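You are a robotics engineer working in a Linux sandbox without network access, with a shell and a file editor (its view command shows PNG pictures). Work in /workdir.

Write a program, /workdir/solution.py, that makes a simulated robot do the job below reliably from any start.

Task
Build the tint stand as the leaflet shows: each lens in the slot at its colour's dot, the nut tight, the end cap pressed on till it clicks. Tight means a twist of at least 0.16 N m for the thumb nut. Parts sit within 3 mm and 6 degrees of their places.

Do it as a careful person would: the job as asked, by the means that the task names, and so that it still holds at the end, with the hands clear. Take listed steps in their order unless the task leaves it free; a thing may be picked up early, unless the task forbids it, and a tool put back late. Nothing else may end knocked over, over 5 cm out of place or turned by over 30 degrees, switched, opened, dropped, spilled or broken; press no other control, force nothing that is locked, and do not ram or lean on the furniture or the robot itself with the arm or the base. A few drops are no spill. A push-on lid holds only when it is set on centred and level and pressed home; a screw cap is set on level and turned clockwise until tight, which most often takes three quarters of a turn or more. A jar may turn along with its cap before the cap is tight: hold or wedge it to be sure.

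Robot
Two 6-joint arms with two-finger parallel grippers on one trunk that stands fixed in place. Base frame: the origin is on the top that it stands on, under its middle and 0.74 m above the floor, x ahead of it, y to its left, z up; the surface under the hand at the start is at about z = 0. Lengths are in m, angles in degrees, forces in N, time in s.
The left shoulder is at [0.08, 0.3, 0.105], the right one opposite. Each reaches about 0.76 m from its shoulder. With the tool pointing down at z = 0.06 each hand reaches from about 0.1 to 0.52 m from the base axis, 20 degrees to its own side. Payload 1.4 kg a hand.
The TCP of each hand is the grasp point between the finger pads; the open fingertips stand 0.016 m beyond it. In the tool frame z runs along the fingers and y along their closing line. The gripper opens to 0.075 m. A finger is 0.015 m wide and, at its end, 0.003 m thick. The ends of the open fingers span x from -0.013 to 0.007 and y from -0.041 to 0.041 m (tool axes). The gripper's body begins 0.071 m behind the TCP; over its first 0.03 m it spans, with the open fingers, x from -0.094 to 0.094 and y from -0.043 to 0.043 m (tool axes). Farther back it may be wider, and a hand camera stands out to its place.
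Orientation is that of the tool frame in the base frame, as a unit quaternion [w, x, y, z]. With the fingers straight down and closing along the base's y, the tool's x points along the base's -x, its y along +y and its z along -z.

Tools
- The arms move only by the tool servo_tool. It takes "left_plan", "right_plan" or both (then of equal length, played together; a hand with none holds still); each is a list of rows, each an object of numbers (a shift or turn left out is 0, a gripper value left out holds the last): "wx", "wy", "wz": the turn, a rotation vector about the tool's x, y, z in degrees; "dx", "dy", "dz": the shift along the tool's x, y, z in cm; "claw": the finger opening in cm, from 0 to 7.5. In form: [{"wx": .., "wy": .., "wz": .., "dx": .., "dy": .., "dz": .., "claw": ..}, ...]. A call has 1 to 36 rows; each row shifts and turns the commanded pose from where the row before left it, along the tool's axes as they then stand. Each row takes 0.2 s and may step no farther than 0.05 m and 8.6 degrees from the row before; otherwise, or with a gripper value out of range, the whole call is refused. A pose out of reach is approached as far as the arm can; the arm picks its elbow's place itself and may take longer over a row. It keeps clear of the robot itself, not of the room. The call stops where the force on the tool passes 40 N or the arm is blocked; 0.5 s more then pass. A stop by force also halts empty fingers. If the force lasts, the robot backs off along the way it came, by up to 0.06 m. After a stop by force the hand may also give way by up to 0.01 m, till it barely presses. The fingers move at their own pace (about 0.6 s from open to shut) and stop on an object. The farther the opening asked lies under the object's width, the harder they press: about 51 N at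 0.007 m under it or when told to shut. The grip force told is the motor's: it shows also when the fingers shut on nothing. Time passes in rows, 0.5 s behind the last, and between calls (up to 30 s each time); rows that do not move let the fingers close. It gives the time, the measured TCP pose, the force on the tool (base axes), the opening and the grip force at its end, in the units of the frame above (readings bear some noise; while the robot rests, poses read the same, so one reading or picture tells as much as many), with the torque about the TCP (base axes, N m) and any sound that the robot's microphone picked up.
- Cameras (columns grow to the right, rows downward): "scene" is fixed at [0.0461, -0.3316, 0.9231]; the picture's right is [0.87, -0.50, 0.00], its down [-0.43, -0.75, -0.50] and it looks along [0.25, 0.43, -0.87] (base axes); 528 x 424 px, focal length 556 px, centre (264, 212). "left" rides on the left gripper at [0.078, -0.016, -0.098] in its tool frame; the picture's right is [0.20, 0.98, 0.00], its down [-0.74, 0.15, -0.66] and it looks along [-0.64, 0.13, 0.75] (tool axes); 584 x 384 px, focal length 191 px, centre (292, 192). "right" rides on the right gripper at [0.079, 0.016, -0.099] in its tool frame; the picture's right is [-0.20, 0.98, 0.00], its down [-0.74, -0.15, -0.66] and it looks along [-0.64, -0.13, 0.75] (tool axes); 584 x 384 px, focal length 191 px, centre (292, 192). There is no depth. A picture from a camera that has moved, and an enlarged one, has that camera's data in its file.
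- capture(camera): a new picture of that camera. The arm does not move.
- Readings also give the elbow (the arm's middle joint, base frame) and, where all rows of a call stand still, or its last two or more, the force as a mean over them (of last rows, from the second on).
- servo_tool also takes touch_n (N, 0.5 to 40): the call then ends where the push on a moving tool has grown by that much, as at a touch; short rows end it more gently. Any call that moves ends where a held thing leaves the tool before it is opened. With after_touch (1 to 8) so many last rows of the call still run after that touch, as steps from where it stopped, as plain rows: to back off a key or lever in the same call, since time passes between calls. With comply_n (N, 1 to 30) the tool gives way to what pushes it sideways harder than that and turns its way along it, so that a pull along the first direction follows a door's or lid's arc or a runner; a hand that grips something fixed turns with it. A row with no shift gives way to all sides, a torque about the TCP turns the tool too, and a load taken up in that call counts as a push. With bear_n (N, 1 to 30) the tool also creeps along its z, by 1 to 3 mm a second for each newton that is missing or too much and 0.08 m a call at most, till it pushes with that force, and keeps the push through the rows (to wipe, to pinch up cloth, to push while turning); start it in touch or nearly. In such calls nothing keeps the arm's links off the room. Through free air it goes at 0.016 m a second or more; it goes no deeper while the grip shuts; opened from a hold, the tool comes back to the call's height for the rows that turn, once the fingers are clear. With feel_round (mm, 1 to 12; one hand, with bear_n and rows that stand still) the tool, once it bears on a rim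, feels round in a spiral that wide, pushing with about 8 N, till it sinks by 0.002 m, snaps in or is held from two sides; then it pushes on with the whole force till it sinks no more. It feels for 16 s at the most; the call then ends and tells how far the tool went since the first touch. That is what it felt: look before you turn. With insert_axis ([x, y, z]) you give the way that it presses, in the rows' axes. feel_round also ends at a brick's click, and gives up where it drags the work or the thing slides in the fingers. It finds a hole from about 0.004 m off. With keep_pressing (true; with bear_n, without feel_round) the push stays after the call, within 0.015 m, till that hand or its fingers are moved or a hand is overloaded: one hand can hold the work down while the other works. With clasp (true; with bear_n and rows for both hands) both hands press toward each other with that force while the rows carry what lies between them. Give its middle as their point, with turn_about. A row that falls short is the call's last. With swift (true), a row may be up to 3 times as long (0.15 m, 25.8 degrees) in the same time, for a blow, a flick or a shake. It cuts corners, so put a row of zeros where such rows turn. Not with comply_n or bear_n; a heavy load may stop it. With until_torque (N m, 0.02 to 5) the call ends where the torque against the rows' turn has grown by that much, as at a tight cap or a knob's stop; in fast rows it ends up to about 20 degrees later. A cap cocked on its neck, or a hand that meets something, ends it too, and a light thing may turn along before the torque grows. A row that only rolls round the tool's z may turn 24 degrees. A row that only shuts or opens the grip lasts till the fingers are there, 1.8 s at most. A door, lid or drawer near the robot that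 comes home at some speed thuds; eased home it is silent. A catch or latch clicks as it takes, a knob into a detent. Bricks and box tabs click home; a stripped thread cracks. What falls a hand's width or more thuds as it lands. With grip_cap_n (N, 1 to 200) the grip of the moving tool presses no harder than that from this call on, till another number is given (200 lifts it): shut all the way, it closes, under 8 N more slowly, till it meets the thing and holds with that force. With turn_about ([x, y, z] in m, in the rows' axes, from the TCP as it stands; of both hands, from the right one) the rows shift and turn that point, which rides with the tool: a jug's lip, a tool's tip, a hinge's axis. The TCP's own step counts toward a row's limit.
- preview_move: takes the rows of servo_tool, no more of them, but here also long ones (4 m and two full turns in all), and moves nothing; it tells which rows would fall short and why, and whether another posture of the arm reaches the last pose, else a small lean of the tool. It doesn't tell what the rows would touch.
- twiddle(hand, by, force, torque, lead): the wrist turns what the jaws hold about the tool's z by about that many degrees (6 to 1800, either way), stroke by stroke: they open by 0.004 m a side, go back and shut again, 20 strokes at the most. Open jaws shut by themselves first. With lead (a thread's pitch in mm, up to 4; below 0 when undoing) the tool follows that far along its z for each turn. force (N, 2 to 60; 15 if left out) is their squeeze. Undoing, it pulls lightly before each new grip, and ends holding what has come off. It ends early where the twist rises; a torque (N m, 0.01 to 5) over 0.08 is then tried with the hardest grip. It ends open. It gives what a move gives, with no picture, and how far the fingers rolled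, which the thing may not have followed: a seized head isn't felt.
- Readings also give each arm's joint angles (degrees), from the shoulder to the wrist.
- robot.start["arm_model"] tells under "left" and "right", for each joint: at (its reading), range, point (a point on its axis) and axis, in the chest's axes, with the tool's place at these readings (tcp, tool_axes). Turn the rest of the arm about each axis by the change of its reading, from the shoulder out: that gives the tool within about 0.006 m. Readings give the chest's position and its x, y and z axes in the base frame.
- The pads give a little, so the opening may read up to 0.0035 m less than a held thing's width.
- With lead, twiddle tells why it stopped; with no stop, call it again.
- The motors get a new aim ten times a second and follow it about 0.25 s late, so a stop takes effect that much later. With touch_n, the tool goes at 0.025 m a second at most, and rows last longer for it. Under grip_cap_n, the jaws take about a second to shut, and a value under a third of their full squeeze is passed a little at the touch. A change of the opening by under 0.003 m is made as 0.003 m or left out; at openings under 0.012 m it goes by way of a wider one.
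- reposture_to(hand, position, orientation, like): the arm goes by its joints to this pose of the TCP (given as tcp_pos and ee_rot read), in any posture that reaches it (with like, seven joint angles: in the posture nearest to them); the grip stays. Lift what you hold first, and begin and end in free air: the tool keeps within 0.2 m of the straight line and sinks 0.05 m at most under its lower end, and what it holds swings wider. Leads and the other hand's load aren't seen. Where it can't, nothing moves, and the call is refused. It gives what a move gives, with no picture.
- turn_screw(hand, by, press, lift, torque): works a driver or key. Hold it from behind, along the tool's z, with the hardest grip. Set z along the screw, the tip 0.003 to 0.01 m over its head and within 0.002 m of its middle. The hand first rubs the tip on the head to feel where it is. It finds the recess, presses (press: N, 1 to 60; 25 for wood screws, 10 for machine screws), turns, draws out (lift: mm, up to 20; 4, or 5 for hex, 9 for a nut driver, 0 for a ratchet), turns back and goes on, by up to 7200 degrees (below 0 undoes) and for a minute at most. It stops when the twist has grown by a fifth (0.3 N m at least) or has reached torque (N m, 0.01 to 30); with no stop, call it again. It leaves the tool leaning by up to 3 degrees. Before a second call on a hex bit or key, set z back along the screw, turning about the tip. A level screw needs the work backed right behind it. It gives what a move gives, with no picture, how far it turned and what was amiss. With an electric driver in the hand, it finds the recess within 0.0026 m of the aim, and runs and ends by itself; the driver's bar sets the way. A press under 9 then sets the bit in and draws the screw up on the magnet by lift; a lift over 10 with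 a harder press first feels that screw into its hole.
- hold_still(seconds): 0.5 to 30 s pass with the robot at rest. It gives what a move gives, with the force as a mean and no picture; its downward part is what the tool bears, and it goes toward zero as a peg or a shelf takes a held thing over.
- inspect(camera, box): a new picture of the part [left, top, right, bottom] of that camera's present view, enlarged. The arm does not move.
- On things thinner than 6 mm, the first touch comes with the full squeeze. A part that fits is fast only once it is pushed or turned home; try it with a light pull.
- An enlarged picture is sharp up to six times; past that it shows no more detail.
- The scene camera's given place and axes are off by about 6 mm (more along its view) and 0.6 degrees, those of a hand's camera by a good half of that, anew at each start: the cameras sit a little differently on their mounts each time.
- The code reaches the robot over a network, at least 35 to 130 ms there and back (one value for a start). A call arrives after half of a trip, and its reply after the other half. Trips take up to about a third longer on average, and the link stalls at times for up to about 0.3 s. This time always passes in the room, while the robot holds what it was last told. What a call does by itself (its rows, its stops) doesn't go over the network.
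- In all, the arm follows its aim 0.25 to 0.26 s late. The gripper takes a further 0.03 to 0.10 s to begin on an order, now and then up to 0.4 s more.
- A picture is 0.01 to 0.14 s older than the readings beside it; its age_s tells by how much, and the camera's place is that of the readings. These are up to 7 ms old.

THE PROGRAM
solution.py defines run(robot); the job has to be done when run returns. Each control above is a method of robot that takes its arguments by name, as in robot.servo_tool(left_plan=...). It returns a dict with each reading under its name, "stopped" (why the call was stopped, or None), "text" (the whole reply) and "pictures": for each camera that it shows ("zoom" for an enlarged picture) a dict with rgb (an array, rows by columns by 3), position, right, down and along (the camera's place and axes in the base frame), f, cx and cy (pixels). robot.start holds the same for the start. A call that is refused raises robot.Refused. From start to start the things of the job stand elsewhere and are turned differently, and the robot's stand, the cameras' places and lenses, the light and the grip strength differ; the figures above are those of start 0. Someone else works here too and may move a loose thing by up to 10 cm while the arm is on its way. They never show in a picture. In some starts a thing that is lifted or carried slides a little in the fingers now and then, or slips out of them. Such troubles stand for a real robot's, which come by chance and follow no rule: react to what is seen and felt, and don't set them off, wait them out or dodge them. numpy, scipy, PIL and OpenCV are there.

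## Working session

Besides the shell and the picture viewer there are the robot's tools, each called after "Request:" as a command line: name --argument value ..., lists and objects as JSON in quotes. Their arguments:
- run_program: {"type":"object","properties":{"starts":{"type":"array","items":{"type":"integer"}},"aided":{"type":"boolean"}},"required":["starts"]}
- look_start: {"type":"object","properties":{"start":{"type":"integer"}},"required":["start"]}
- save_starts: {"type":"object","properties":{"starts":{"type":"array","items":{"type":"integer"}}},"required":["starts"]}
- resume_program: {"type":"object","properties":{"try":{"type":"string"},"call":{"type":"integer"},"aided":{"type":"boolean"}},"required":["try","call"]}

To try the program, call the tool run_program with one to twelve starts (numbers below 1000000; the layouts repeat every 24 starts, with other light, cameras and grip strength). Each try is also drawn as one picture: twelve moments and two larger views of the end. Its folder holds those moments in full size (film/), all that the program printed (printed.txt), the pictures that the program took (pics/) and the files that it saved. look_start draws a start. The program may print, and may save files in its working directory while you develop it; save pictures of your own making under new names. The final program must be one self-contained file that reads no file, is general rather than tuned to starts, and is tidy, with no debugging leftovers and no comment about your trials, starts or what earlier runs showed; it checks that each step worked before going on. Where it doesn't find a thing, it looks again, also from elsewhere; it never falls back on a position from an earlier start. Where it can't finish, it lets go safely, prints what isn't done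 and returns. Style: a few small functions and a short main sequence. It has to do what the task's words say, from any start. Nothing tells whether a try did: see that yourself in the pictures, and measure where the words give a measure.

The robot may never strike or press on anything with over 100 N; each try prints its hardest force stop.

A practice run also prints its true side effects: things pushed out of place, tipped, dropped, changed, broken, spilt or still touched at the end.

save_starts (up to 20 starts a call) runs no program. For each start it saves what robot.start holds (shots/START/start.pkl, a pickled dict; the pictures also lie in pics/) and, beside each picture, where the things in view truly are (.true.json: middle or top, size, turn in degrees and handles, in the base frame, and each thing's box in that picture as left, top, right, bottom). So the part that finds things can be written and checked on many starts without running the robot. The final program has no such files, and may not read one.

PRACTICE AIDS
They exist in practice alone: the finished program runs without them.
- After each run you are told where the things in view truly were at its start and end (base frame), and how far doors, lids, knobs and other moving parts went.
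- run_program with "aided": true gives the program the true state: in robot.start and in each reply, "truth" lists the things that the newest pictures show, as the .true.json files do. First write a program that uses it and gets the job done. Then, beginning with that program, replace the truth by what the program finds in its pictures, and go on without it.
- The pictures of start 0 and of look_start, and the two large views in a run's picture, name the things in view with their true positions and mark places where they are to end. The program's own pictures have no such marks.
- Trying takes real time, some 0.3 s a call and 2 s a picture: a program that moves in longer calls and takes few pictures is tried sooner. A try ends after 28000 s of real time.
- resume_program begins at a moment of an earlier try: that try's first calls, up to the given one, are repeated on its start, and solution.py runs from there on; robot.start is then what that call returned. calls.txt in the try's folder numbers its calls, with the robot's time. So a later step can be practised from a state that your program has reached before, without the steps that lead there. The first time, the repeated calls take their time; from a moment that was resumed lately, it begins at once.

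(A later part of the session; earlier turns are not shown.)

```bash
cd /workdir && ls -la . src dev && wc -l src/*.py && cat src/a_base.py src/b_arm.py
```

```text
.:
total 3388
drwxr-xr-x  9 agent agent    4096 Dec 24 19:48 .
drwxr-xr-x 22 root  root     4096 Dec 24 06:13 ..
drwxr-xr-x  3 agent agent    4096 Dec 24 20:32 dev
-rw-r--r--  1 agent agent     508 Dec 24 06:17 mont.py
drwxr-xr-x  2 agent agent    4096 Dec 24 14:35 pics
drwxr-xr-x 90 agent agent    4096 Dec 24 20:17 runs
drwxr-xr-x 14 agent agent    4096 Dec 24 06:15 shots
-rw-r--r--  1 agent agent    2093 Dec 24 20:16 solution.py
drwxr-xr-x  2 agent agent    4096 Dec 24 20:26 src
drwxr-xr-x  2 agent agent    4096 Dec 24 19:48 src_050
drwxr-xr-x  3 agent agent    4096 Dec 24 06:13 start0
-rw-r--r--  1 agent agent 1914187 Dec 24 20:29 tmp.png
-rw-r--r--  1 agent agent   14080 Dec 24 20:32 tmp.py
-rw-r--r--  1 agent agent 1484334 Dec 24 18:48 v.png

dev:
total 488
drwxr-xr-x 3 agent agent   4096 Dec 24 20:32 .
drwxr-xr-x 9 agent agent   4096 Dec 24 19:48 ..
drwxr-xr-x 2 agent agent   4096 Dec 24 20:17 __pycache__
-rw-r--r-- 1 agent agent   3569 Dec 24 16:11 bench.py
-rw-r--r-- 1 agent agent    295 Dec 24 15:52 build.py
-rw-r--r-- 1 agent agent 219991 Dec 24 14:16 cal1.pkl
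-rw-r--r-- 1 agent agent   3825 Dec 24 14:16 cal1.py
-rw-r--r-- 1 agent agent   1422 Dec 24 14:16 cal2.py
-rw-r--r-- 1 agent agent    462 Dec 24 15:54 collect.py
-rw-r--r-- 1 agent agent   2566 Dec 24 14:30 dims.py
-rw-r--r-- 1 agent agent   1513 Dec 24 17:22 dims2.py
-rw-r--r-- 1 agent agent   3554 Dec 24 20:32 dry.py
-rw-r--r-- 1 agent agent    458 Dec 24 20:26 ed.py
-rw-r--r-- 1 agent agent   1857 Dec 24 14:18 exp.py
-rw-r--r-- 1 agent agent   2992 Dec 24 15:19 exp2.py
-rw-r--r-- 1 agent agent    116 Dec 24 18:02 full.py
-rw-r--r-- 1 agent agent   1392 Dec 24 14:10 gen1.py
-rw-r--r-- 1 agent agent   5597 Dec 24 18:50 harness.py
-rw-r--r-- 1 agent agent    670 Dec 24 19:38 j4.py
-rw-r--r-- 1 agent agent   3194 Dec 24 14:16 kin.py
-rw-r--r-- 1 agent agent   5845 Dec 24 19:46 layouts.pkl
-rw-r--r-- 1 agent agent    939 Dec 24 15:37 meas.py
-rw-r--r-- 1 agent agent   1928 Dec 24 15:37 meas2.py
-rw-r--r-- 1 agent agent   1069 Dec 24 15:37 meas3.py
-rw-r--r-- 1 agent agent   3296 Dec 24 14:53 mot.py
-rw-r--r-- 1 agent agent  10385 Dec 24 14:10 poses1.pkl
-rw-r--r-- 1 agent agent   2948 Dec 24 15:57 refine.py
-rw-r--r-- 1 agent agent    330 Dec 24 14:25 sv.py
-rw-r--r-- 1 agent agent   1495 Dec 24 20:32 synth.py
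-rw-r--r-- 1 agent agent    442 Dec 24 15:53 t1.py
-rw-r--r-- 1 agent agent   3129 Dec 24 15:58 t2.py
-rw-r--r-- 1 agent agent    712 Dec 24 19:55 t3.py
-rw-r--r-- 1 agent agent    838 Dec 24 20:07 t4.py
-rw-r--r-- 1 agent agent    899 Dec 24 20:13 t5.py
-rw-r--r-- 1 agent agent   1204 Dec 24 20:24 t6.py
-rw-r--r-- 1 agent agent   2028 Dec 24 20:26 t7.py
-rw-r--r-- 1 agent agent   1251 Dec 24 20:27 t8.py
-rw-r--r-- 1 agent agent  92736 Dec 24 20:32 tint.py
-rw-r--r-- 1 agent agent    839 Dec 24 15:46 truth12.py
-rw-r--r-- 1 agent agent   2511 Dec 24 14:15 vis.py
-rw-r--r-- 1 agent agent   1033 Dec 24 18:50 why.py
-rw-r--r-- 1 agent agent    923 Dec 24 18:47 why2.py
-rw-r--r-- 1 agent agent   1089 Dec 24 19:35 why3.py

src:
total 120
drwxr-xr-x 2 agent agent  4096 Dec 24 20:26 .
drwxr-xr-x 9 agent agent  4096 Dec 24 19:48 ..
-rw-r--r-- 1 agent agent  9158 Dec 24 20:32 a_base.py
-rw-r--r-- 1 agent agent  6922 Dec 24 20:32 b_arm.py
-rw-r--r-- 1 agent agent  8092 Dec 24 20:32 c_move.py
-rw-r--r-- 1 agent agent 11996 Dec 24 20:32 d_see.py
-rw-r--r-- 1 agent agent 11305 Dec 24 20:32 e_find.py
-rw-r--r-- 1 agent agent  5053 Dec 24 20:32 f_plan.py
-rw-r--r-- 1 agent agent  8382 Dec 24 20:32 g_handle.py
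-rw-r--r-- 1 agent agent 12616 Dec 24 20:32 h_build.py
-rw-r--r-- 1 agent agent  9705 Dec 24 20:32 i_fallen.py
-rw-r--r-- 1 agent agent  6813 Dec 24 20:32 j_lens.py
-rw-r--r-- 1 agent agent  2674 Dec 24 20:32 k_main.py
  239 src/a_base.py
  157 src/b_arm.py
  171 src/c_move.py
  226 src/d_see.py
  207 src/e_find.py
  104 src/f_plan.py
  182 src/g_handle.py
  263 src/h_build.py
  177 src/i_fallen.py
  122 src/j_lens.py
   74 src/k_main.py
 1922 total
"""Builds the tint stand as its leaflet shows.

The hand cameras find the parts by fitting their edges. One Kalman filter holds the poses of
all things together with the errors of both arms, so every picture also calibrates the arms.
"""
from itertools import product

import cv2
import numpy as np
from numpy.linalg import inv, norm
from scipy.optimize import linear_sum_assignment
from scipy.spatial import ConvexHull
from scipy.spatial.transform import Rotation

MM, DEG = 0.001, np.pi / 180


class Trouble(Exception):
    """A step did not work out."""


# ---------------------------------------------------------------- poses (4 x 4, also stacked)

def shift(x=0.0, y=0.0, z=0.0):
    offset = np.stack(np.broadcast_arrays(x, y, z), -1)
    pose = np.tile(np.eye(4), offset.shape[:-1] + (1, 1))
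    pose[..., :3, 3] = offset
    return pose


def turn(axis, degrees):
    i, j = {"x": (1, 2), "y": (2, 0), "z": (0, 1)}[axis]
    angle = np.radians(degrees)
    pose = np.tile(np.eye(4), angle.shape + (1, 1))
    pose[..., i, i] = pose[..., j, j] = np.cos(angle)
    pose[..., j, i], pose[..., i, j] = np.sin(angle), -np.sin(angle)
    return pose


def twist(v):
    """The pose of a shift and a rotation vector."""
    v = np.array(v, float)
    pose = shift(v[..., 0], v[..., 1], v[..., 2])
    turns = Rotation.from_rotvec(v[..., 3:].reshape(-1, 3)).as_matrix()
    pose[..., :3, :3] = turns.reshape(v.shape[:-1] + (3, 3))
    return pose


def untwist(pose):
    turns = Rotation.from_matrix(pose[..., :3, :3].reshape(-1, 3, 3)).as_rotvec()
    return np.concatenate([origin(pose), turns.reshape(pose.shape[:-2] + (3,))], -1)


def origin(pose):
    return pose[..., :3, 3]


def rotate(pose, vectors):
    return vectors @ pose[..., :3, :3].swapaxes(-1, -2)


def apply(pose, points):
    return rotate(pose, points) + origin(pose)[..., None, :]


def bearing(pose):
    return np.arctan2(pose[..., 1, 0], pose[..., 0, 0]) / DEG


def unit(v):
    return v / (norm(v, axis=-1, keepdims=True) + 1e-12)


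def spread(across, up, tilt, yaw):
    """Standard deviations of a pose, from millimetres and degrees."""
    return np.array([across * MM, across * MM, up * MM, tilt * DEG, tilt * DEG, yaw * DEG])


HERE, FLIP = np.eye(4), turn("y", 180)


# ---------------------------------------------------------------- shapes

def circle(radius, x=0.0, y=0.0):
    angle = np.arange(48) * 7.5 * DEG
    return np.c_[x + radius * np.cos(angle), y + radius * np.sin(angle)]


def oblong(x0, x1, y0, y1):
    return np.array([(x0, y0), (x1, y0), (x1, y1), (x0, y1)])


def flatted(radius, flat):
    """A D section, its flat toward x."""
    angle = np.linspace(1, -1, 33) * (np.pi - np.arccos(flat / radius))
    return radius * np.c_[-np.cos(angle), np.sin(angle)]


def level(section, z):
    return np.c_[section, np.full(len(section), z)]


def trace(corners, closed=True):
    """Edge points along a polyline, as rows of place and direction."""
    corners = np.array(corners, float)
    corners = np.r_[corners, corners[:1]] if closed else corners
    steps = np.diff(corners, axis=0)
    ends = np.r_[0, np.cumsum(norm(steps, axis=1))]
    count = int(np.clip(ends[-1] / (2 * MM), 2, 56))
    along = (np.arange(count) + 0.5) * ends[-1] / count
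    i = np.searchsorted(ends, along) - 1
    return np.c_[corners[i] + unit(steps[i]) * (along - ends[i])[:, None], unit(steps[i])]


def moved(pose, edges):
    return np.concatenate([apply(pose, edges[:, :3]), rotate(pose, edges[:, 3:])], -1)


class Solid:
    """The convex hull of some corners."""

    def __init__(self, corners):
        self.corners = np.array(corners)
        self.planes = np.unique(ConvexHull(self.corners).equations.round(7), axis=0)
        self.middle = self.corners.mean(0, keepdims=True)
        self.radius = norm(self.corners - self.middle, axis=1).max()

    def heights(self, points):
        return points @ self.planes[:, :3].T + self.planes[:, 3]

    def gap(self, other, poses):
        """A lower bound of the distance to another solid at these poses in this one's frame."""
        theirs = self.heights(apply(poses, other.corners)).min(-2).max(-1)
        mine = other.heights(apply(inv(poses), self.corners)).min(-2).max(-1)
        return np.maximum(theirs, mine)

    def hides(self, points, eye, grown):
        start, end = self.heights(points) - grown, self.heights(eye) - grown
        cross = start / (start - end + 1e-12)
        enter = np.where(start > end, cross, 0).max(1)
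        leave = np.where(start > end, 1, cross).min(1)
        return (np.maximum(enter, 0) < leave) & (end.max() > 0)


class Prism(Solid):
    """A section drawn out along the z of a pose."""

    def __init__(self, section, low, high, pose=HERE):
        self.section, self.ends, self.pose = section, (low, high), pose
        coarse = section[::3] if len(section) == 48 else section
        super().__init__(apply(pose, np.r_[level(coarse, low), level(coarse, high)]))
        self.rims = [moved(pose, trace(level(section, z))) for z in self.ends]

    def sides(self, eye):
        """The two edges that bound its outline as seen from the eye."""
        eye = apply(inv(self.pose), eye)[0, :2] @ [1, 1j]
        angle = np.angle((self.section @ [1, 1j] - eye) / -eye)
        return [moved(self.pose, trace([[*self.section[i], z] for z in self.ends], False))
                for i in (angle.argmin(), angle.argmax())]


def block(x0, x1, y0, y1, z0, z1):
    return Prism(oblong(x0, x1, y0, y1), z0, z1)


def rod(radius, low, high):
    return Prism(circle(radius), low, high)


def ring(radius, z, x=0.0):
    return trace(level(circle(radius, x), z))


class Shape:
    """Solids and the edges drawn on them; for parts also the grip's height, width and depth, and the way back from it."""

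    def __init__(self, solids, marks=(), grip=0.0, width=0.0, mass=0.0, depth=0.0, back=0.06):
        self.solids, self.marks, self.mass = solids, list(marks), mass
        self.grip, self.width, self.depth, self.back = grip, width, shift(z=depth), shift(z=-back)
        self.corners = np.vstack([solid.corners for solid in solids])
        self.radius = norm(self.corners[:, :2], axis=1).max()
        self.height = max(points[:, 2].max() for points in [self.corners, *marks])

    def edges(self, eye):
        prisms = [solid for solid in self.solids if isinstance(solid, Prism)]
        return np.vstack(self.marks + [e for p in prisms for e in p.rims + p.sides(eye)])


PLATE, SLOT_DEPTH, SHOULDER, STUD_TOP, LENS_MIDDLE = 0.014, 0.010, 0.168, 0.199, 0.0295
DOTS = {"large tier": ["red", "orange", "yellow", "green", "teal", "blue", "purple", "pink"],
        "small tier": ["grey", "brown", "grey", "brown"]}
SLOT_RADIUS, DOT_BEYOND = {"large tier": 0.06005, "small tier": 0.03105}, 0.00955
CENTRE = shift(z=LENS_MIDDLE)
RACK_PLACES = [shift(x, y, 0.006) for y in (-0.024, 0.024) for x in (-0.058, 0, 0.058)]


def spokes(kind):
    return turn("z", np.linspace(0, 360, len(DOTS[kind]), endpoint=False))


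def tier_shape(kind, radius, mass):
    slot = SLOT_RADIUS[kind]
    marks = np.r_[ring(0.00535, PLATE, slot + DOT_BEYOND),
                  trace(level(oblong(slot - 0.0023, slot + 0.0023, -0.0093, 0.0093), PLATE))]
    hole = trace(level(flatted(0.0063, 0.00355), 0.0299))
    return Shape([rod(radius, 0, PLATE), rod(0.0138, PLATE, 0.0299)],
                 [hole, *moved(spokes(kind), marks)], 0.019, 0.0276, mass)


def stand_shape(flat=None):
    """The shaft counts as round until its flat has been found."""
    shaft = flatted(0.006, flat) if flat else circle(0.006)
    corners = [trace([[*shaft[i], PLATE], [*shaft[i], SHOULDER]], False) for i in (0, -1) if flat]
    return Shape([rod(0.060, 0, 0.0117), Prism(shaft, PLATE, SHOULDER), rod(0.0038, SHOULDER + 2 * MM, 0.1973)],
                 [ring(0.0583, PLATE), ring(0.003, STUD_TOP), *corners], 0.135, 0.0108, 1.3, 0.012)


def leaflet_shape():
    face = [(0, 0.211, 0.003), (0, -0.211, 0.003), (0.124, -0.211, 0.268), (0.124, 0.211, 0.268)]
    return Shape([Solid(face + [(0.2, 0.211, 0), (0.2, -0.211, 0)])],
                 [trace([face[i - 1], face[i]], False)[::2] for i in range(4)])


LENS = [Prism(circle(0.021), -0.002, 0.002, CENTRE @ turn("x", 90)), block(-0.009, 0.009, -0.002, 0.002, 0, 0.0105)]
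SHAPES = {
    "stand": stand_shape(),
    "keyed stand": stand_shape(0.0032),
    "large tier": tier_shape("large tier", 0.078, 0.2),
    "small tier": tier_shape("small tier", 0.048, 0.08),
    "collar": Shape([rod(0.020, 0.0005, 0.0135)], [ring(0.0066, 0.0137)], 0.005, 0.040),
    "spacer": Shape([rod(0.011, 0.0003, 0.0277)], [ring(0.0066, 0.0278)], 0.012, 0.022),
    "drum": Shape([rod(0.019, 0.0005, 0.0255)], [ring(0.0066, 0.0257)], 0.010, 0.038),
    "nut": Shape([rod(0.01406, 0.0042, 0.0153), rod(0.0075, 0, 0.0042)], [ring(0.0049, 0.0153)], 0.008, 0.0282),
    "cap": Shape([rod(0.0085, 0, 0.0127)], [ring(0.0055, 0.0157)], 0.0055, 0.017),
    "lens": Shape(LENS, [], 0.037, 0.004, back=0.035),
    "lens by its rim": Shape(LENS, [], -0.003, 0.042, back=0.035),
    "rack": Shape([block(-0.083, 0.083, -0.0385, 0.0385, 0, PLATE)]),
    "leaflet": leaflet_shape(),
}


# ---------------------------------------------------------------- the arms' build

SIDES = {"left": 1, "right": -1}
LOWEST, HIGHEST = np.array([-148, -88, 20, -88, -88, -118]), np.array([148, 118, 175, 88, 88, 118])
WRIST_TO_TOOL, TIP = FLIP @ shift(0.044, 0, 0.1662), shift(0.002, 0, 0.0145)
MOUNTS = {1: twist([0.0788, -0.016, -0.0995, -0.5995, -0.4883, 1.3038]),
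          -1: twist([0.0788, 0.016, -0.0995, -0.5152, -0.6327, 1.6902])}
FINGER_PROFILE = [(0.0145, -0.004, 0.003), (-0.0135, -0.027, 0.008), (-0.038, -0.052, 0.018), (-0.056, -0.094, 0.024)]
LINKS = [block(-0.04, 0.04, -0.05, 0.05, 0.05, 0.3), block(-0.04, 0.28, -0.045, 0.045, -0.02, 0.1),
         block(-0.04, 0.04, -0.04, 0.04, -0.11, 0.04)]
HAND = [block(-0.096, 0.012, -0.044, 0.044, -0.085, -0.071), block(-0.093, -0.012, -0.032, 0.032, -0.2, -0.085),
        block(-0.012, 0.066, -0.025, 0.025, -0.135, -0.108)]
CAMERA_BODY = block(-0.014, 0.014, -0.014, 0.014, -0.03, 0.002)
TABLE, MAST = block(-0.1, 0.9, -0.9, 0.9, -0.05, 0), rod(0.06, 0, 0.8)
FOOT = [block(-0.04, 0.04, -0.105, 0.105, -0.105, -0.09), rod(0.07, -0.105, 0.05)]


def finger_solids(sign):
    cuts = [level(oblong(back, 0.0065, 0, sign * thick), z) for z, back, thick in FINGER_PROFILE]
    carriage = block(-0.094, 0.008, -sign * 0.038, sign * 0.024, -0.071, -0.06)
    return [Solid(np.r_[a, b]) for a, b in zip(cuts, cuts[1:])] + [carriage]


FINGERS = {sign: finger_solids(sign) for sign in (1, -1)}


def fingers_shape(width):
    """The outline of the open fingertips as their own hand's camera sees it."""
    marks = []
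    for sign in (1, -1):
        outer = [(0.0065, sign * (width / 2 + thick), z) for z, _, thick in FINGER_PROFILE[:3]]
        inner = [(back, sign * width / 2, z) for z, back, _ in FINGER_PROFILE[:2]]
        marks += [trace(outer, False), trace([(0.0065, sign * width / 2, 0.0145)] + inner, False)]
    return Shape([Solid(np.vstack(marks)[:, :3] - [0.01, 0, 0.002])], marks)


def arm_base(side):
    return shift(0.06, 0.3 * side, 0.105)


def forward(side, q):
    """The frames of upper arm, forearm, wrist and tool at these joint angles."""
    q = np.moveaxis(q, -1, 0)
    upper = arm_base(side) @ turn("z", q[0]) @ shift(0.02) @ turn("y", q[1])
    fore = upper @ shift(z=0.264) @ turn("y", q[2] - 90)
    wrist = fore @ shift(0.245, 0, 0.06) @ turn("y", q[3] - 90)
    return upper, fore, wrist, wrist @ shift(z=-0.074) @ turn("x", q[4]) @ turn("z", q[5]) @ WRIST_TO_TOOL


def inverse(side, tool):
    wrist = inv(arm_base(side)) @ tool @ inv(WRIST_TO_TOOL)
    x, y, z = np.moveaxis(origin(wrist), -1, 0)
    pan = np.arctan2(y, x)
    m = turn("z", -pan / DEG) @ wrist
    pitch = np.arctan2(m[..., 0, 2], m[..., 2, 2])
    out, up = np.hypot(x, y) - 0.02 + 0.074 * np.sin(pitch), z + 0.074 * np.cos(pitch)
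    a, b = 0.264, np.hypot(0.245, 0.06)
    bend = np.arccos(np.clip((out ** 2 + up ** 2 - a * a - b * b) / (2 * a * b), -1, 1))
    shoulder = np.arctan2(out, up) - np.arctan2(b * np.sin(bend), a + b * np.cos(bend))
    elbow = bend + np.arctan2(0.06, 0.245)
    return np.stack([pan, shoulder, elbow, pitch + np.pi - shoulder - elbow, np.arcsin(np.clip(-m[..., 1, 2], -1, 1)),
                     np.arctan2(m[..., 1, 0], m[..., 1, 1])], -1) / DEG


def weight_torques(side, q, load):
    """What the links and a load put on the three pitch joints, in N m."""
    upper, fore, wrist, tool = forward(side, q)
    pivots = [origin(frame) for frame in (upper, fore, wrist)]
    masses = [(1.4, (pivots[0] + pivots[1]) / 2, 0), (1.0, (pivots[1] + pivots[2]) / 2, 1), (0.45, pivots[2], 2),
              (0.4, origin(wrist @ shift(z=-0.074)), 2), (0.7, origin(tool @ shift(-0.04, 0, -0.085)), 2), (load, origin(tool), 2)]
    torques = np.zeros(np.shape(q))
    for j, pivot in enumerate(pivots):
        moment = sum(np.cross(place - pivot, [0, 0, -9.81 * mass]) for mass, place, link in masses if link >= j)
        torques[..., j + 1] = (moment * upper[..., :3, 1]).sum(-1)
    return torques


# ---------------------------------------------------------------- what is believed

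class Belief:
    """A Gaussian over the arms' errors and the things' poses."""

    def __init__(self):
        self.mean, self.cov = np.zeros(0), np.zeros((0, 0))

    def grow(self, sigma, mean=0.0):
        start = len(self.mean)
        self.mean = np.r_[self.mean, np.broadcast_to(mean, len(sigma))]
        self.cov = np.pad(self.cov, (0, len(sigma)))
        self.loosen(slice(start, None), sigma)
        return slice(start, len(self.mean))

    def saved(self):
        return self.mean.copy(), self.cov.copy()

    def loosen(self, slot, sigma, keep=1.0):
        self.mean[slot] *= keep
        self.cov[slot] *= keep
        self.cov[:, slot] *= keep
        self.cov[slot, slot] += np.diag(np.square(sigma))

    @staticmethod
    def linearise(pose_of, x):
        """A pose that depends on the state, and the derivative of its twist."""
        pose = pose_of(x)
        return pose, untwist(inv(pose) @ pose_of(x + 1e-6 * np.eye(len(x)))).T / 1e-6

    def put(self, thing, parent, place, sigma):
        """Sets a thing at a place in its parent's frame; the place may depend on the state."""
        change = np.eye(len(self.mean))
        if callable(place):
            place, change[thing.slot] = self.linearise(place, self.mean)
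        else:
            change[thing.slot] = 0
        self.cov = change @ self.cov @ change.T
        self.mean[thing.slot] = 0
        self.loosen(thing.slot, sigma)
        thing.parent, thing.place = parent, place


class Thing:
    """A part; place is None while it has not been found."""

    def __init__(self, belief, kind):
        self.belief, self.kind, self.shape = belief, kind, SHAPES.get(kind)
        self.slot = belief.grow(np.zeros(6))
        self.parent = self.place = self.colour = self.lost_at = None
        self.tint = np.zeros(3)

    def pose(self, x=None):
        x = self.belief.mean if x is None else x
        own = self.place @ twist(x[..., self.slot])
        return own if self.parent is None else self.parent.pose(x) @ own

    def seat(self):
        """Its pose, but without the play that it has in a slot."""
        return self.parent.pose() @ self.place if isinstance(self.parent, Thing) else self.pose()

    def lose(self):
        self.lost_at = origin(self.pose())
        self.parent = self.place = None

    def known(self):
        return self.place is not None and (not isinstance(self.parent, Thing) or self.parent.known())

    def root(self):
        """The arm that carries it, or the thing on the table that it belongs to."""
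        return self.parent.root() if isinstance(self.parent, Thing) else self.parent or self

    def solids(self, x=None):
        pose = self.pose(x)
        return [(solid, pose) for solid in self.shape.solids]

    def __str__(self):
        return f"{self.colour} {self.kind}" if self.colour else self.kind
```

```bash
cd /workdir && cat src/c_move.py src/d_see.py
```

```text
# ---------------------------------------------------------------- one arm

STICTION = np.array([0.05, 0.15, 0.15, 0.45, 0.42, 0.45])
WOBBLE = spread(0.9, 0.9, 0.22, 0.22)
ROW_KEYS, ROW_UNITS = ("dx", "dy", "dz", "wx", "wy", "wz"), np.repeat([100, 1 / DEG], 3)
STRIDE, SWING = 0.04, 7 * DEG


def eased(count):
    share = np.linspace(0, 1, int(1.5 * count) + 3)[1:, None]
    return share * share * (3 - 2 * share)


def glide(side, start, end):
    """Rows of joint angles that go evenly from one posture to another."""
    tools = forward(side, np.linspace(start, end, 11))[-1]
    steps = norm(untwist(inv(tools[:-1]) @ tools[1:]).reshape(-1, 2, 3), axis=2)
    return start + (end - start) * eased(10 * (steps / [STRIDE, SWING]).max())


def straight(start, end, stride):
    """Rows of poses that go straight from one pose to another."""
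    step = untwist(inv(start) @ end)
    return start @ twist(step * eased(max(norm(step[:3]) / stride, norm(step[3:]) / SWING)))


class Arm:
    """Moves one arm by its joint readings q, and knows where those truly put it."""

    def __init__(self, robot, belief, name):
        self.robot, self.belief, self.name, self.side = robot, belief, name, SIDES[name]
        self.offsets = belief.grow([1.4, 1.4, 1.9, 1.9, 1.5, 1.5])
        self.sag = belief.grow([0, 0.03, 0.1, 0.2, 0, 0], [0, 0.03, 0.38, 0.72, 0, 0])
        self.seating = belief.grow(spread(4.5, 0.7, 0.02, 0))
        self.mount = belief.grow(spread(3.5, 3.5, 0.35, 0.35))
        self.wobble = belief.grow(WOBBLE)
        self.held = self.held_width = self.table = self.q = None
        self.read(robot.start)
        self.restart()

    def restart(self):
        """The commanded pose is the measured one now."""
        self.sent, self.aim = forward(self.side, self.q)[-1], self.q
        self.bias, self.heading = np.zeros(6), np.zeros(6)

    def read(self, reply):
        w, x, y, z = reply[self.name + "_ee_rot"]
        tool = twist([*reply[self.name + "_tcp_pos"], *Rotation.from_quat([x, y, z, w]).as_rotvec()])
        q = inverse(self.side, tool)
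        if self.q is not None:
            keep = np.exp(-norm(q - self.q) / 50)
            self.belief.loosen(self.wobble, WOBBLE * np.sqrt(1 - keep ** 2), keep)
        self.q, self.width, self.reply = q, reply[self.name + "_grip_width"], reply

    def joint_error(self, q, x):
        load = 0.35 * self.held.shape.mass if self.held else 0
        return x[..., self.offsets] + x[..., self.sag] * weight_torques(self.side, q, load)

    def frames(self, q, x=None):
        x = self.belief.mean if x is None else x
        seating = twist(x[..., self.seating])
        *links, tool = [seating @ frame for frame in forward(self.side, q + self.joint_error(q, x))]
        return *links, tool @ twist(x[..., self.wobble])

    def pose(self, x=None):
        return self.frames(self.q, x)[-1]

    def camera(self, x=None):
        x = self.belief.mean if x is None else x
        return self.pose(x) @ MOUNTS[self.side] @ twist(x[..., self.mount])

    def calibrated(self):
        """Whether the tool's tilt is known to a degree."""
        jac = self.belief.linearise(self.pose, self.belief.mean)[1][3:]
        return np.linalg.eigvalsh(jac @ self.belief.cov @ jac.T)[1] < DEG ** 2

    def exact_reading(self, tool):
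        """The joint readings at which the tool truly has this pose."""
        x = self.belief.mean
        true = inverse(self.side, inv(twist(x[self.seating])) @ tool @ inv(twist(x[self.wobble])))
        return true - self.joint_error(true - self.joint_error(true, x), x)

    def leeway(self, q):
        """Degrees left to each joint's limits, which hold for its reading and for its true angle."""
        true = q + self.joint_error(q, self.belief.mean)
        return np.minimum(np.minimum(q, true) - LOWEST, HIGHEST - np.maximum(q, true))

    def reading(self, tool):
        """The same, but the tool leans outward about its tips where the wrist cannot bend far enough."""
        for _ in range(8):
            q = self.exact_reading(tool)
            tips = shift(*np.moveaxis(origin(tool @ TIP), -1, 0)) @ turn("z", q[..., 0])
            tool = tips @ turn("y", 0.45 * np.minimum(self.leeway(q)[..., 3] - 2.5, 0) * (q[..., 3] > 0)) @ inv(tips) @ tool
        return q

    def solids(self, q, width, x=None):
        *links, tool = self.frames(q, x)
        fingers = [(solid, tool @ shift(y=sign * width / 2)) for sign in FINGERS for solid in FINGERS[sign]]
        return [*zip(LINKS, links), *fingers, *[(solid, tool) for solid in HAND], (CAMERA_BODY, tool @ MOUNTS[self.side])]

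    def picture(self, box=None):
        if box is None:
            return Picture(self, self.robot.capture(camera=self.name)["pictures"][self.name])
        return Picture(self, self.robot.inspect(camera=self.name, box=[float(v) for v in box])["pictures"]["zoom"])

    def row(self, q):
        """The servo row that brings the readings to q, making up for the joints' friction."""
        self.heading = np.clip(self.heading + (q - self.aim) / 0.1, -1, 1)
        command = forward(self.side, np.clip(q + self.bias + STICTION * self.heading, LOWEST, HIGHEST))[-1]
        step = untwist(inv(self.sent) @ command) * ROW_UNITS
        self.sent, self.aim = command, q
        return dict(zip(ROW_KEYS, step.tolist()))

    def play(self, path, rest=3, **options):
        """Runs through rows of joint readings; tells whether one of the options ended that early."""
        path = np.vstack([path] + [path[-1]] * rest)
        for first in range(0, len(path), 36):
            rows = [self.row(q) for q in path[first:first + 36]]
            self.read(self.robot.servo_tool(**{self.name + "_plan": rows}, **options))
            stopped = self.reply["stopped"]
            if stopped or "out of reach" in self.reply["text"]:
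                note("stop", self.reply["text"])
                self.restart()
                if not options or not stopped or "limit" in stopped:
                    raise Trouble(f"the {self.name} arm was stopped: {stopped or 'out of reach'}")
                return True
        return False

    def rebase(self):
        """Takes the lag that is left in free air for the joints' bias."""
        self.bias, self.aim = self.bias + self.aim - self.q, self.q

    def push(self, *tools, stride=0.006):
        """Goes straight through these true poses, whatever it touches; gives how far short it ends."""
        tools = [self.frames(self.aim)[-1], *tools]
        self.play(self.reading(np.vstack([straight(a, b, stride) for a, b in zip(tools, tools[1:])])))
        return origin(tools[-1]) - origin(self.pose())

    def reach(self, tool, stride=0.02, within=1 * MM):
        """Goes straight to a true pose in free air."""
        for _ in range(4):
            short = self.push(tool, stride=stride)
            self.rebase()
            if norm(short) < within:
                break

    def step(self, before=HERE, after=HERE):
        """Moves the commanded pose by a step given in the world's frame (before) or the tool's (after)."""
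        return self.push(before @ self.frames(self.aim)[-1] @ after, stride=0.01)

    def feel_down(self, force, seek):
        """Presses straight down, seeking a hole within so many millimetres, until the hand sinks no more.

        Tells whether something clicked."""
        options = dict(bear_n=force, feel_round=seek, insert_axis=(-self.pose()[2, :3]).tolist())
        self.read(self.robot.servo_tool(**{self.name + "_plan": [{}] * 3}, **options))
        self.restart()
        heard = self.reply["text"].partition("heard:")[2].split("\n")[0]
        return "snap" in heard or "click" in heard

    def grip(self, width, force=200):
        self.read(self.robot.servo_tool(**{self.name + "_plan": [{"claw": 100 * width}]}, grip_cap_n=force))

    def empty(self):
        return not self.held or self.width < max(self.held_width - 0.004, 0.0016)

    def tool_for(self, pose):
        """The tool's pose that brings the held thing to this pose."""
        return pose @ inv(self.held.pose()) @ self.pose()


# ---------------------------------------------------------------- pictures

FRAME, FOCAL = np.array([584, 384]), 190.8
SEATED, IN_HAND = spread(0.25, 0.1, 0.7, 0.7), spread(1.2, 1.2, 1.5, 1.5)
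NUDGED, SPUN = spread(1.5, 0, 0, 0.2), spread(0, 0, 0, 1.5)
FIT_FLOOR = np.diag(spread(0.15, 0.15, 0.12, 0.12) ** 2)


def sample(image, pixels):
    flat = pixels.reshape(-1, 2).astype(np.float32)
    padded = np.pad(flat, ((0, 1024 - len(flat) % 1024), (0, 0))).reshape(-1, 1024, 2)
    values = cv2.remap(image, padded, None, cv2.INTER_LINEAR, borderMode=cv2.BORDER_REPLICATE)
    return values.reshape(-1, image.shape[2])[:len(flat)].reshape(pixels.shape[:-1] + (-1,))


def zoom_box(points, margin):
    """The part of a hand camera's view that holds these points (camera frame), or None."""
    points = points[points[:, 2] > 0.02]
    pixels = points[:, :2] / points[:, 2:] * FOCAL + FRAME / 2
    if not ((pixels > 0) & (pixels < FRAME)).all(1).any():
        return None
    room = margin * FOCAL / points[:, 2:]
    low, high = np.maximum((pixels - room).min(0), 0), np.minimum((pixels + room).max(0), FRAME)
    half = FRAME / 2 * np.clip(((high - low) / FRAME).max(), 1 / 6, 0.99)
    middle = np.clip((low + high) / 2, half + 0.1, FRAME - half - 0.1)
    return np.r_[middle - half, middle + half]


class Picture:
    """A hand camera's picture; it is valid until that arm moves."""

    def __init__(self, arm, data):
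        self.arm, self.f, self.centre = arm, data["f"], np.array([data["cx"], data["cy"]]) - 0.5
        self.rgb, self.size = data["rgb"], np.array(data["rgb"].shape[1::-1])
        self.smooth = cv2.GaussianBlur(self.rgb.astype(np.float32), (0, 0), 0.9)
        self.tones = np.log(self.smooth + 12)
        dy, dx = np.gradient(self.smooth, axis=(0, 1))
        power = (dx * dx + dy * dy).sum(2)
        noise = max(9 * np.median(power), 3)
        self.grain = np.dstack([(dx * dx - dy * dy).sum(2), 2 * (dx * dy).sum(2)]) / (power + noise)[..., None]

    def pixels(self, points):
        return points[..., :2] / np.maximum(points[..., 2:], 0.01) * self.f + self.centre

    def rays(self, pixels):
        return np.c_[(pixels - self.centre) / self.f, np.ones(len(pixels))]

    def inside(self, pixels):
        return ((pixels > 3) & (pixels < self.size - 4)).all(-1)

    def project(self, edges):
        """Pixels and normals of edge points given in the camera's frame."""
        pixels = self.pixels(edges[..., :3])
        along = unit(self.pixels(edges[..., :3] + 1e-5 * edges[..., 3:]) - pixels)
        return pixels, along[..., ::-1] * [1, -1]

    def support(self, edges, blur):
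        """How well each edge point agrees with the picture's edges, from -1 to 1."""
        pixels, n = self.project(edges)
        grain = sample(cv2.GaussianBlur(self.grain, (0, 0), blur), pixels) * max(1, 0.55 * blur)
        agreement = grain[..., 0] * (n[..., 0] ** 2 - n[..., 1] ** 2) + grain[..., 1] * 2 * n[..., 0] * n[..., 1]
        return np.tanh(1.5 * agreement) * self.inside(pixels)

    def nearest_edges(self, pixels, normals, reach):
        """The distance along each normal to the likeliest edge, and how clear that edge is."""
        steps = np.arange(-int(2 * reach) - 3, int(2 * reach) + 4) / 2
        line = pixels[:, None] + steps[:, None] * normals[:, None]
        profile = sum(sample(self.smooth, line + k * normals[:, None, ::-1] * [1, -1]) for k in (-1.5, 0, 1.5)) / 3
        slope, steps = norm(profile[:, 2:] - profile[:, :-2], axis=2), steps[2:-2]
        before, peak, after = slope[:, :-2], slope[:, 1:-1], slope[:, 2:]
        grain = sample(self.grain, line[:, 2:-2])
        nx, ny = normals.T[..., None]
        clear = np.maximum(grain[..., 0] * (nx * nx - ny * ny) + grain[..., 1] * 2 * nx * ny, 0)
        clear *= (peak >= before) & (peak > after)
        best = (np.arange(len(pixels)), (clear * peak ** 0.25 * np.exp(-(steps / reach) ** 2)).argmax(1))
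        nudge = 0.25 * (before - after)[best] / np.minimum((before - 2 * peak + after)[best], -1e-6)
        return steps[best[1]] + np.clip(nudge, -0.3, 0.3), clear[best]

    def tone(self, points):
        """The median log colour at these points of the world."""
        return np.median(sample(self.tones, self.pixels(apply(inv(self.arm.camera()), points))), axis=-2)


class Scene:
    """The arms, the things and what the pictures tell about them."""

    def __init__(self, robot):
        self.belief, self.random, self.troubles = Belief(), np.random.default_rng(0), 0
        self.arms = [Arm(robot, self.belief, name) for name in SIDES]
        kinds = ["large tier", "small tier", "rack", "rack", "stand", "leaflet", "collar", "spacer", "spacer", "drum", "nut", "cap"]
        self.things = [Thing(self.belief, kind) for kind in kinds + ["lens"] * 12]
        self.stand = self.all("stand")[0]
        for k, lens in enumerate(self.all("lens")):
            self.belief.put(lens, self.all("rack")[k // 6], RACK_PLACES[k % 6], SEATED)

    def all(self, *kinds):
        return [thing for thing in self.things if thing.kind in kinds]

    def found(self):
        return [thing for thing in self.things if thing.known()]

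    def children(self, parent):
        return [thing for thing in self.things if thing.parent is parent]

    def other(self, arm):
        return self.arms[arm is self.arms[0]]

    def nearest_arm(self, point):
        return self.arms[bool(point[1] < 0)]

    def fixtures(self):
        return [(MAST, HERE)] + [(solid, arm_base(side)) for side in SIDES.values() for solid in FOOT]

    def in_sight(self, picture, points, x, own=None):
        """Which points of the world the picture shows."""
        camera = picture.arm.camera(x)
        seen = picture.inside(picture.pixels(apply(inv(camera), points)))
        covers = [(s, pose, -0.3 * MM if thing is own else 0.6 * MM) for thing in self.found() for s, pose in thing.solids(x)]
        if own is None or own.kind != "fingers":
            covers += [(s, pose, 1.2 * MM) for arm in self.arms for s, pose in arm.solids(arm.q, arm.width, x)]
        for solid, pose, grown in covers + [(s, pose, 0) for s, pose in self.fixtures()]:
            local = apply(inv(pose), np.r_[points[seen], origin(camera)[None]])
            seen[seen] = ~solid.hides(local[:-1], local[-1:], grown)
        return seen

    def visible_edges(self, picture, thing, x):
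        pose = thing.pose(x)
        edges = thing.shape.edges(origin(inv(pose) @ picture.arm.camera(x))[None])
        edges = [edges[self.in_sight(picture, apply(pose, edges[:, :3]), x, thing)]]
        for child in self.children(thing) if thing.kind in ("rack", "stand") else []:
            if child.kind not in DOTS:
                own = self.visible_edges(picture, child, x)[::3 if child.kind == "lens" else 1]
                edges.append(moved(inv(pose) @ child.pose(x), own))
        return np.vstack(edges)

    def search(self, picture, edges, pose, cov):
        """Tries poses drawn from the belief; gives the best one's twist and how fine the search got."""
        edges = edges[::len(edges) // 70 + 1]
        values, vectors = np.linalg.eigh(cov)
        root = vectors * np.sqrt(np.maximum(values, 0))
        pixels = picture.pixels(apply(pose @ twist(np.r_[np.zeros((1, 6)), root.T]), edges[:, :3]))
        scatter = np.sqrt(np.square(pixels[1:] - pixels[0]).sum((0, 2)).mean())
        blur = min(scatter / 7, norm(pixels[0].std(0)) / 5)
        best, scale = np.zeros((1, 6)), 1.4
        while scatter * scale > 3:
            draws = np.r_[best, np.repeat(best, 1600 // len(best), 0) + scale * self.random.normal(size=(1600, 6))]
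            score = picture.support(moved(pose @ twist(draws @ root.T), edges), max(blur, 1)).mean(1)
            best = draws[np.argsort(0.003 * np.square(draws).sum(1) - score)[:16]]
            scale, blur = scale * 0.55, blur * 0.7
        return root @ best[0], np.clip(scatter / 3, 3, 8)

    def fit(self, picture, thing, slack=0):
        """Fits a thing's edges to a picture: the share that matched (None if too few show), mean and covariance.

        With slack, the believed place only serves to start from."""
        prior, cov = self.belief.saved()
        relative = lambda state: inv(picture.arm.camera(state)) @ thing.pose(state)
        edges = self.visible_edges(picture, thing, prior)
        if len(edges) < 12:
            return None, prior, cov
        pose, jac = self.belief.linearise(relative, prior)
        start, reach = self.search(picture, edges, pose, jac @ cov @ jac.T)
        x = prior + cov @ jac.T @ np.linalg.solve(jac @ cov @ jac.T + 1e-6 * FIT_FLOOR, start)
        cov[thing.slot, thing.slot] += np.diag(spread(slack, 0, 0, 0) ** 2)
        for step, reach in enumerate(np.geomspace(reach, 2, 6)):
            pose, jac = self.belief.linearise(relative, x)
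            edges = self.visible_edges(picture, thing, x) if step % 3 == 0 else edges
            if len(edges) < 12:
                return None, prior, cov
            info, pull, quality = edge_evidence(picture, edges, pose, reach, thing.shape.radius)
            gain = cov @ jac.T @ inv(np.eye(6) + info @ jac @ cov @ jac.T)
            x = prior + gain @ (pull + info @ jac @ (x - prior))
        cov = cov - gain @ info @ jac @ cov
        return quality, x, (cov + cov.T) / 2

    def observe(self, picture, thing, needed=0.45, slack=0):
        """Takes a fit over if it is good; None if the thing hardly shows."""
        quality, mean, cov = self.fit(picture, thing, slack)
        if quality is not None and quality > needed:
            self.belief.mean, self.belief.cov = mean, cov
        return quality if quality is None else quality > needed

    def track(self, picture, thing):
        """Like observe, but allows for a thing that has slid a little and an arm that has flexed."""
        before, fits = self.belief.saved(), []
        for doubt in 0, 1, 3.5:
            if thing.parent is self.stand:
                self.belief.loosen(self.stand.slot, doubt * NUDGED)
            if thing.parent is None:
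                self.belief.loosen(thing.slot, doubt * (NUDGED + SPUN * (thing is not self.stand)))
            else:
                self.belief.loosen(thing.slot, doubt * (SPUN if thing.parent is self.stand else IN_HAND))
            self.belief.loosen(picture.arm.wobble, min(doubt, 1) * WOBBLE)
            quality, mean, cov = self.fit(picture, thing)
            self.belief.mean, self.belief.cov = before[0].copy(), before[1].copy()
            if quality is None:
                break
            fits.append((quality - 0.07 * len(fits), mean, cov))
            if fits[-1][0] > 0.7:
                break
        if not fits:
            return None
        quality, mean, cov = max(fits, key=lambda fit: fit[0])
        if quality > 0.45:
            self.belief.mean, self.belief.cov = mean, cov
        return bool(quality > 0.45)

    def zoom(self, arm, points, margin=0.012):
        box = zoom_box(apply(inv(arm.camera()), points), margin)
        return None if box is None else arm.picture(box)


def edge_evidence(picture, edges, pose, reach, size):
    """What the nearest edges say about a twist of the pose, in information form, and the share that matched."""
    pixels, normals = picture.project(moved(pose, edges))
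    slopes = ((picture.pixels(apply(pose @ twist(1e-6 * np.eye(6)), edges[:, :3])) - pixels) * normals).sum(2).T / 1e-6
    miss, clear = picture.nearest_edges(pixels, normals, reach)
    coarse = 0.2 * MM * picture.f / np.median(apply(pose, edges[:, :3])[:, 2])
    sigma = np.hypot(reach / 3, coarse)
    weight = clear / (1 + (miss / sigma) ** 2) / sigma ** 2 / 2
    info, pull = (slopes.T * weight) @ slopes, (slopes.T * weight) @ miss
    depth = np.r_[origin(inv(pose)) * (3 * MM / size) ** 2, 0, 0, 0]
    soften = inv(np.eye(6) + info @ (FIT_FLOOR + np.outer(depth, depth)))
    return soften @ info, soften @ pull, np.mean(np.minimum(1.5 * clear, 1) * (abs(miss) < 1.2 + 1.5 * coarse))
```

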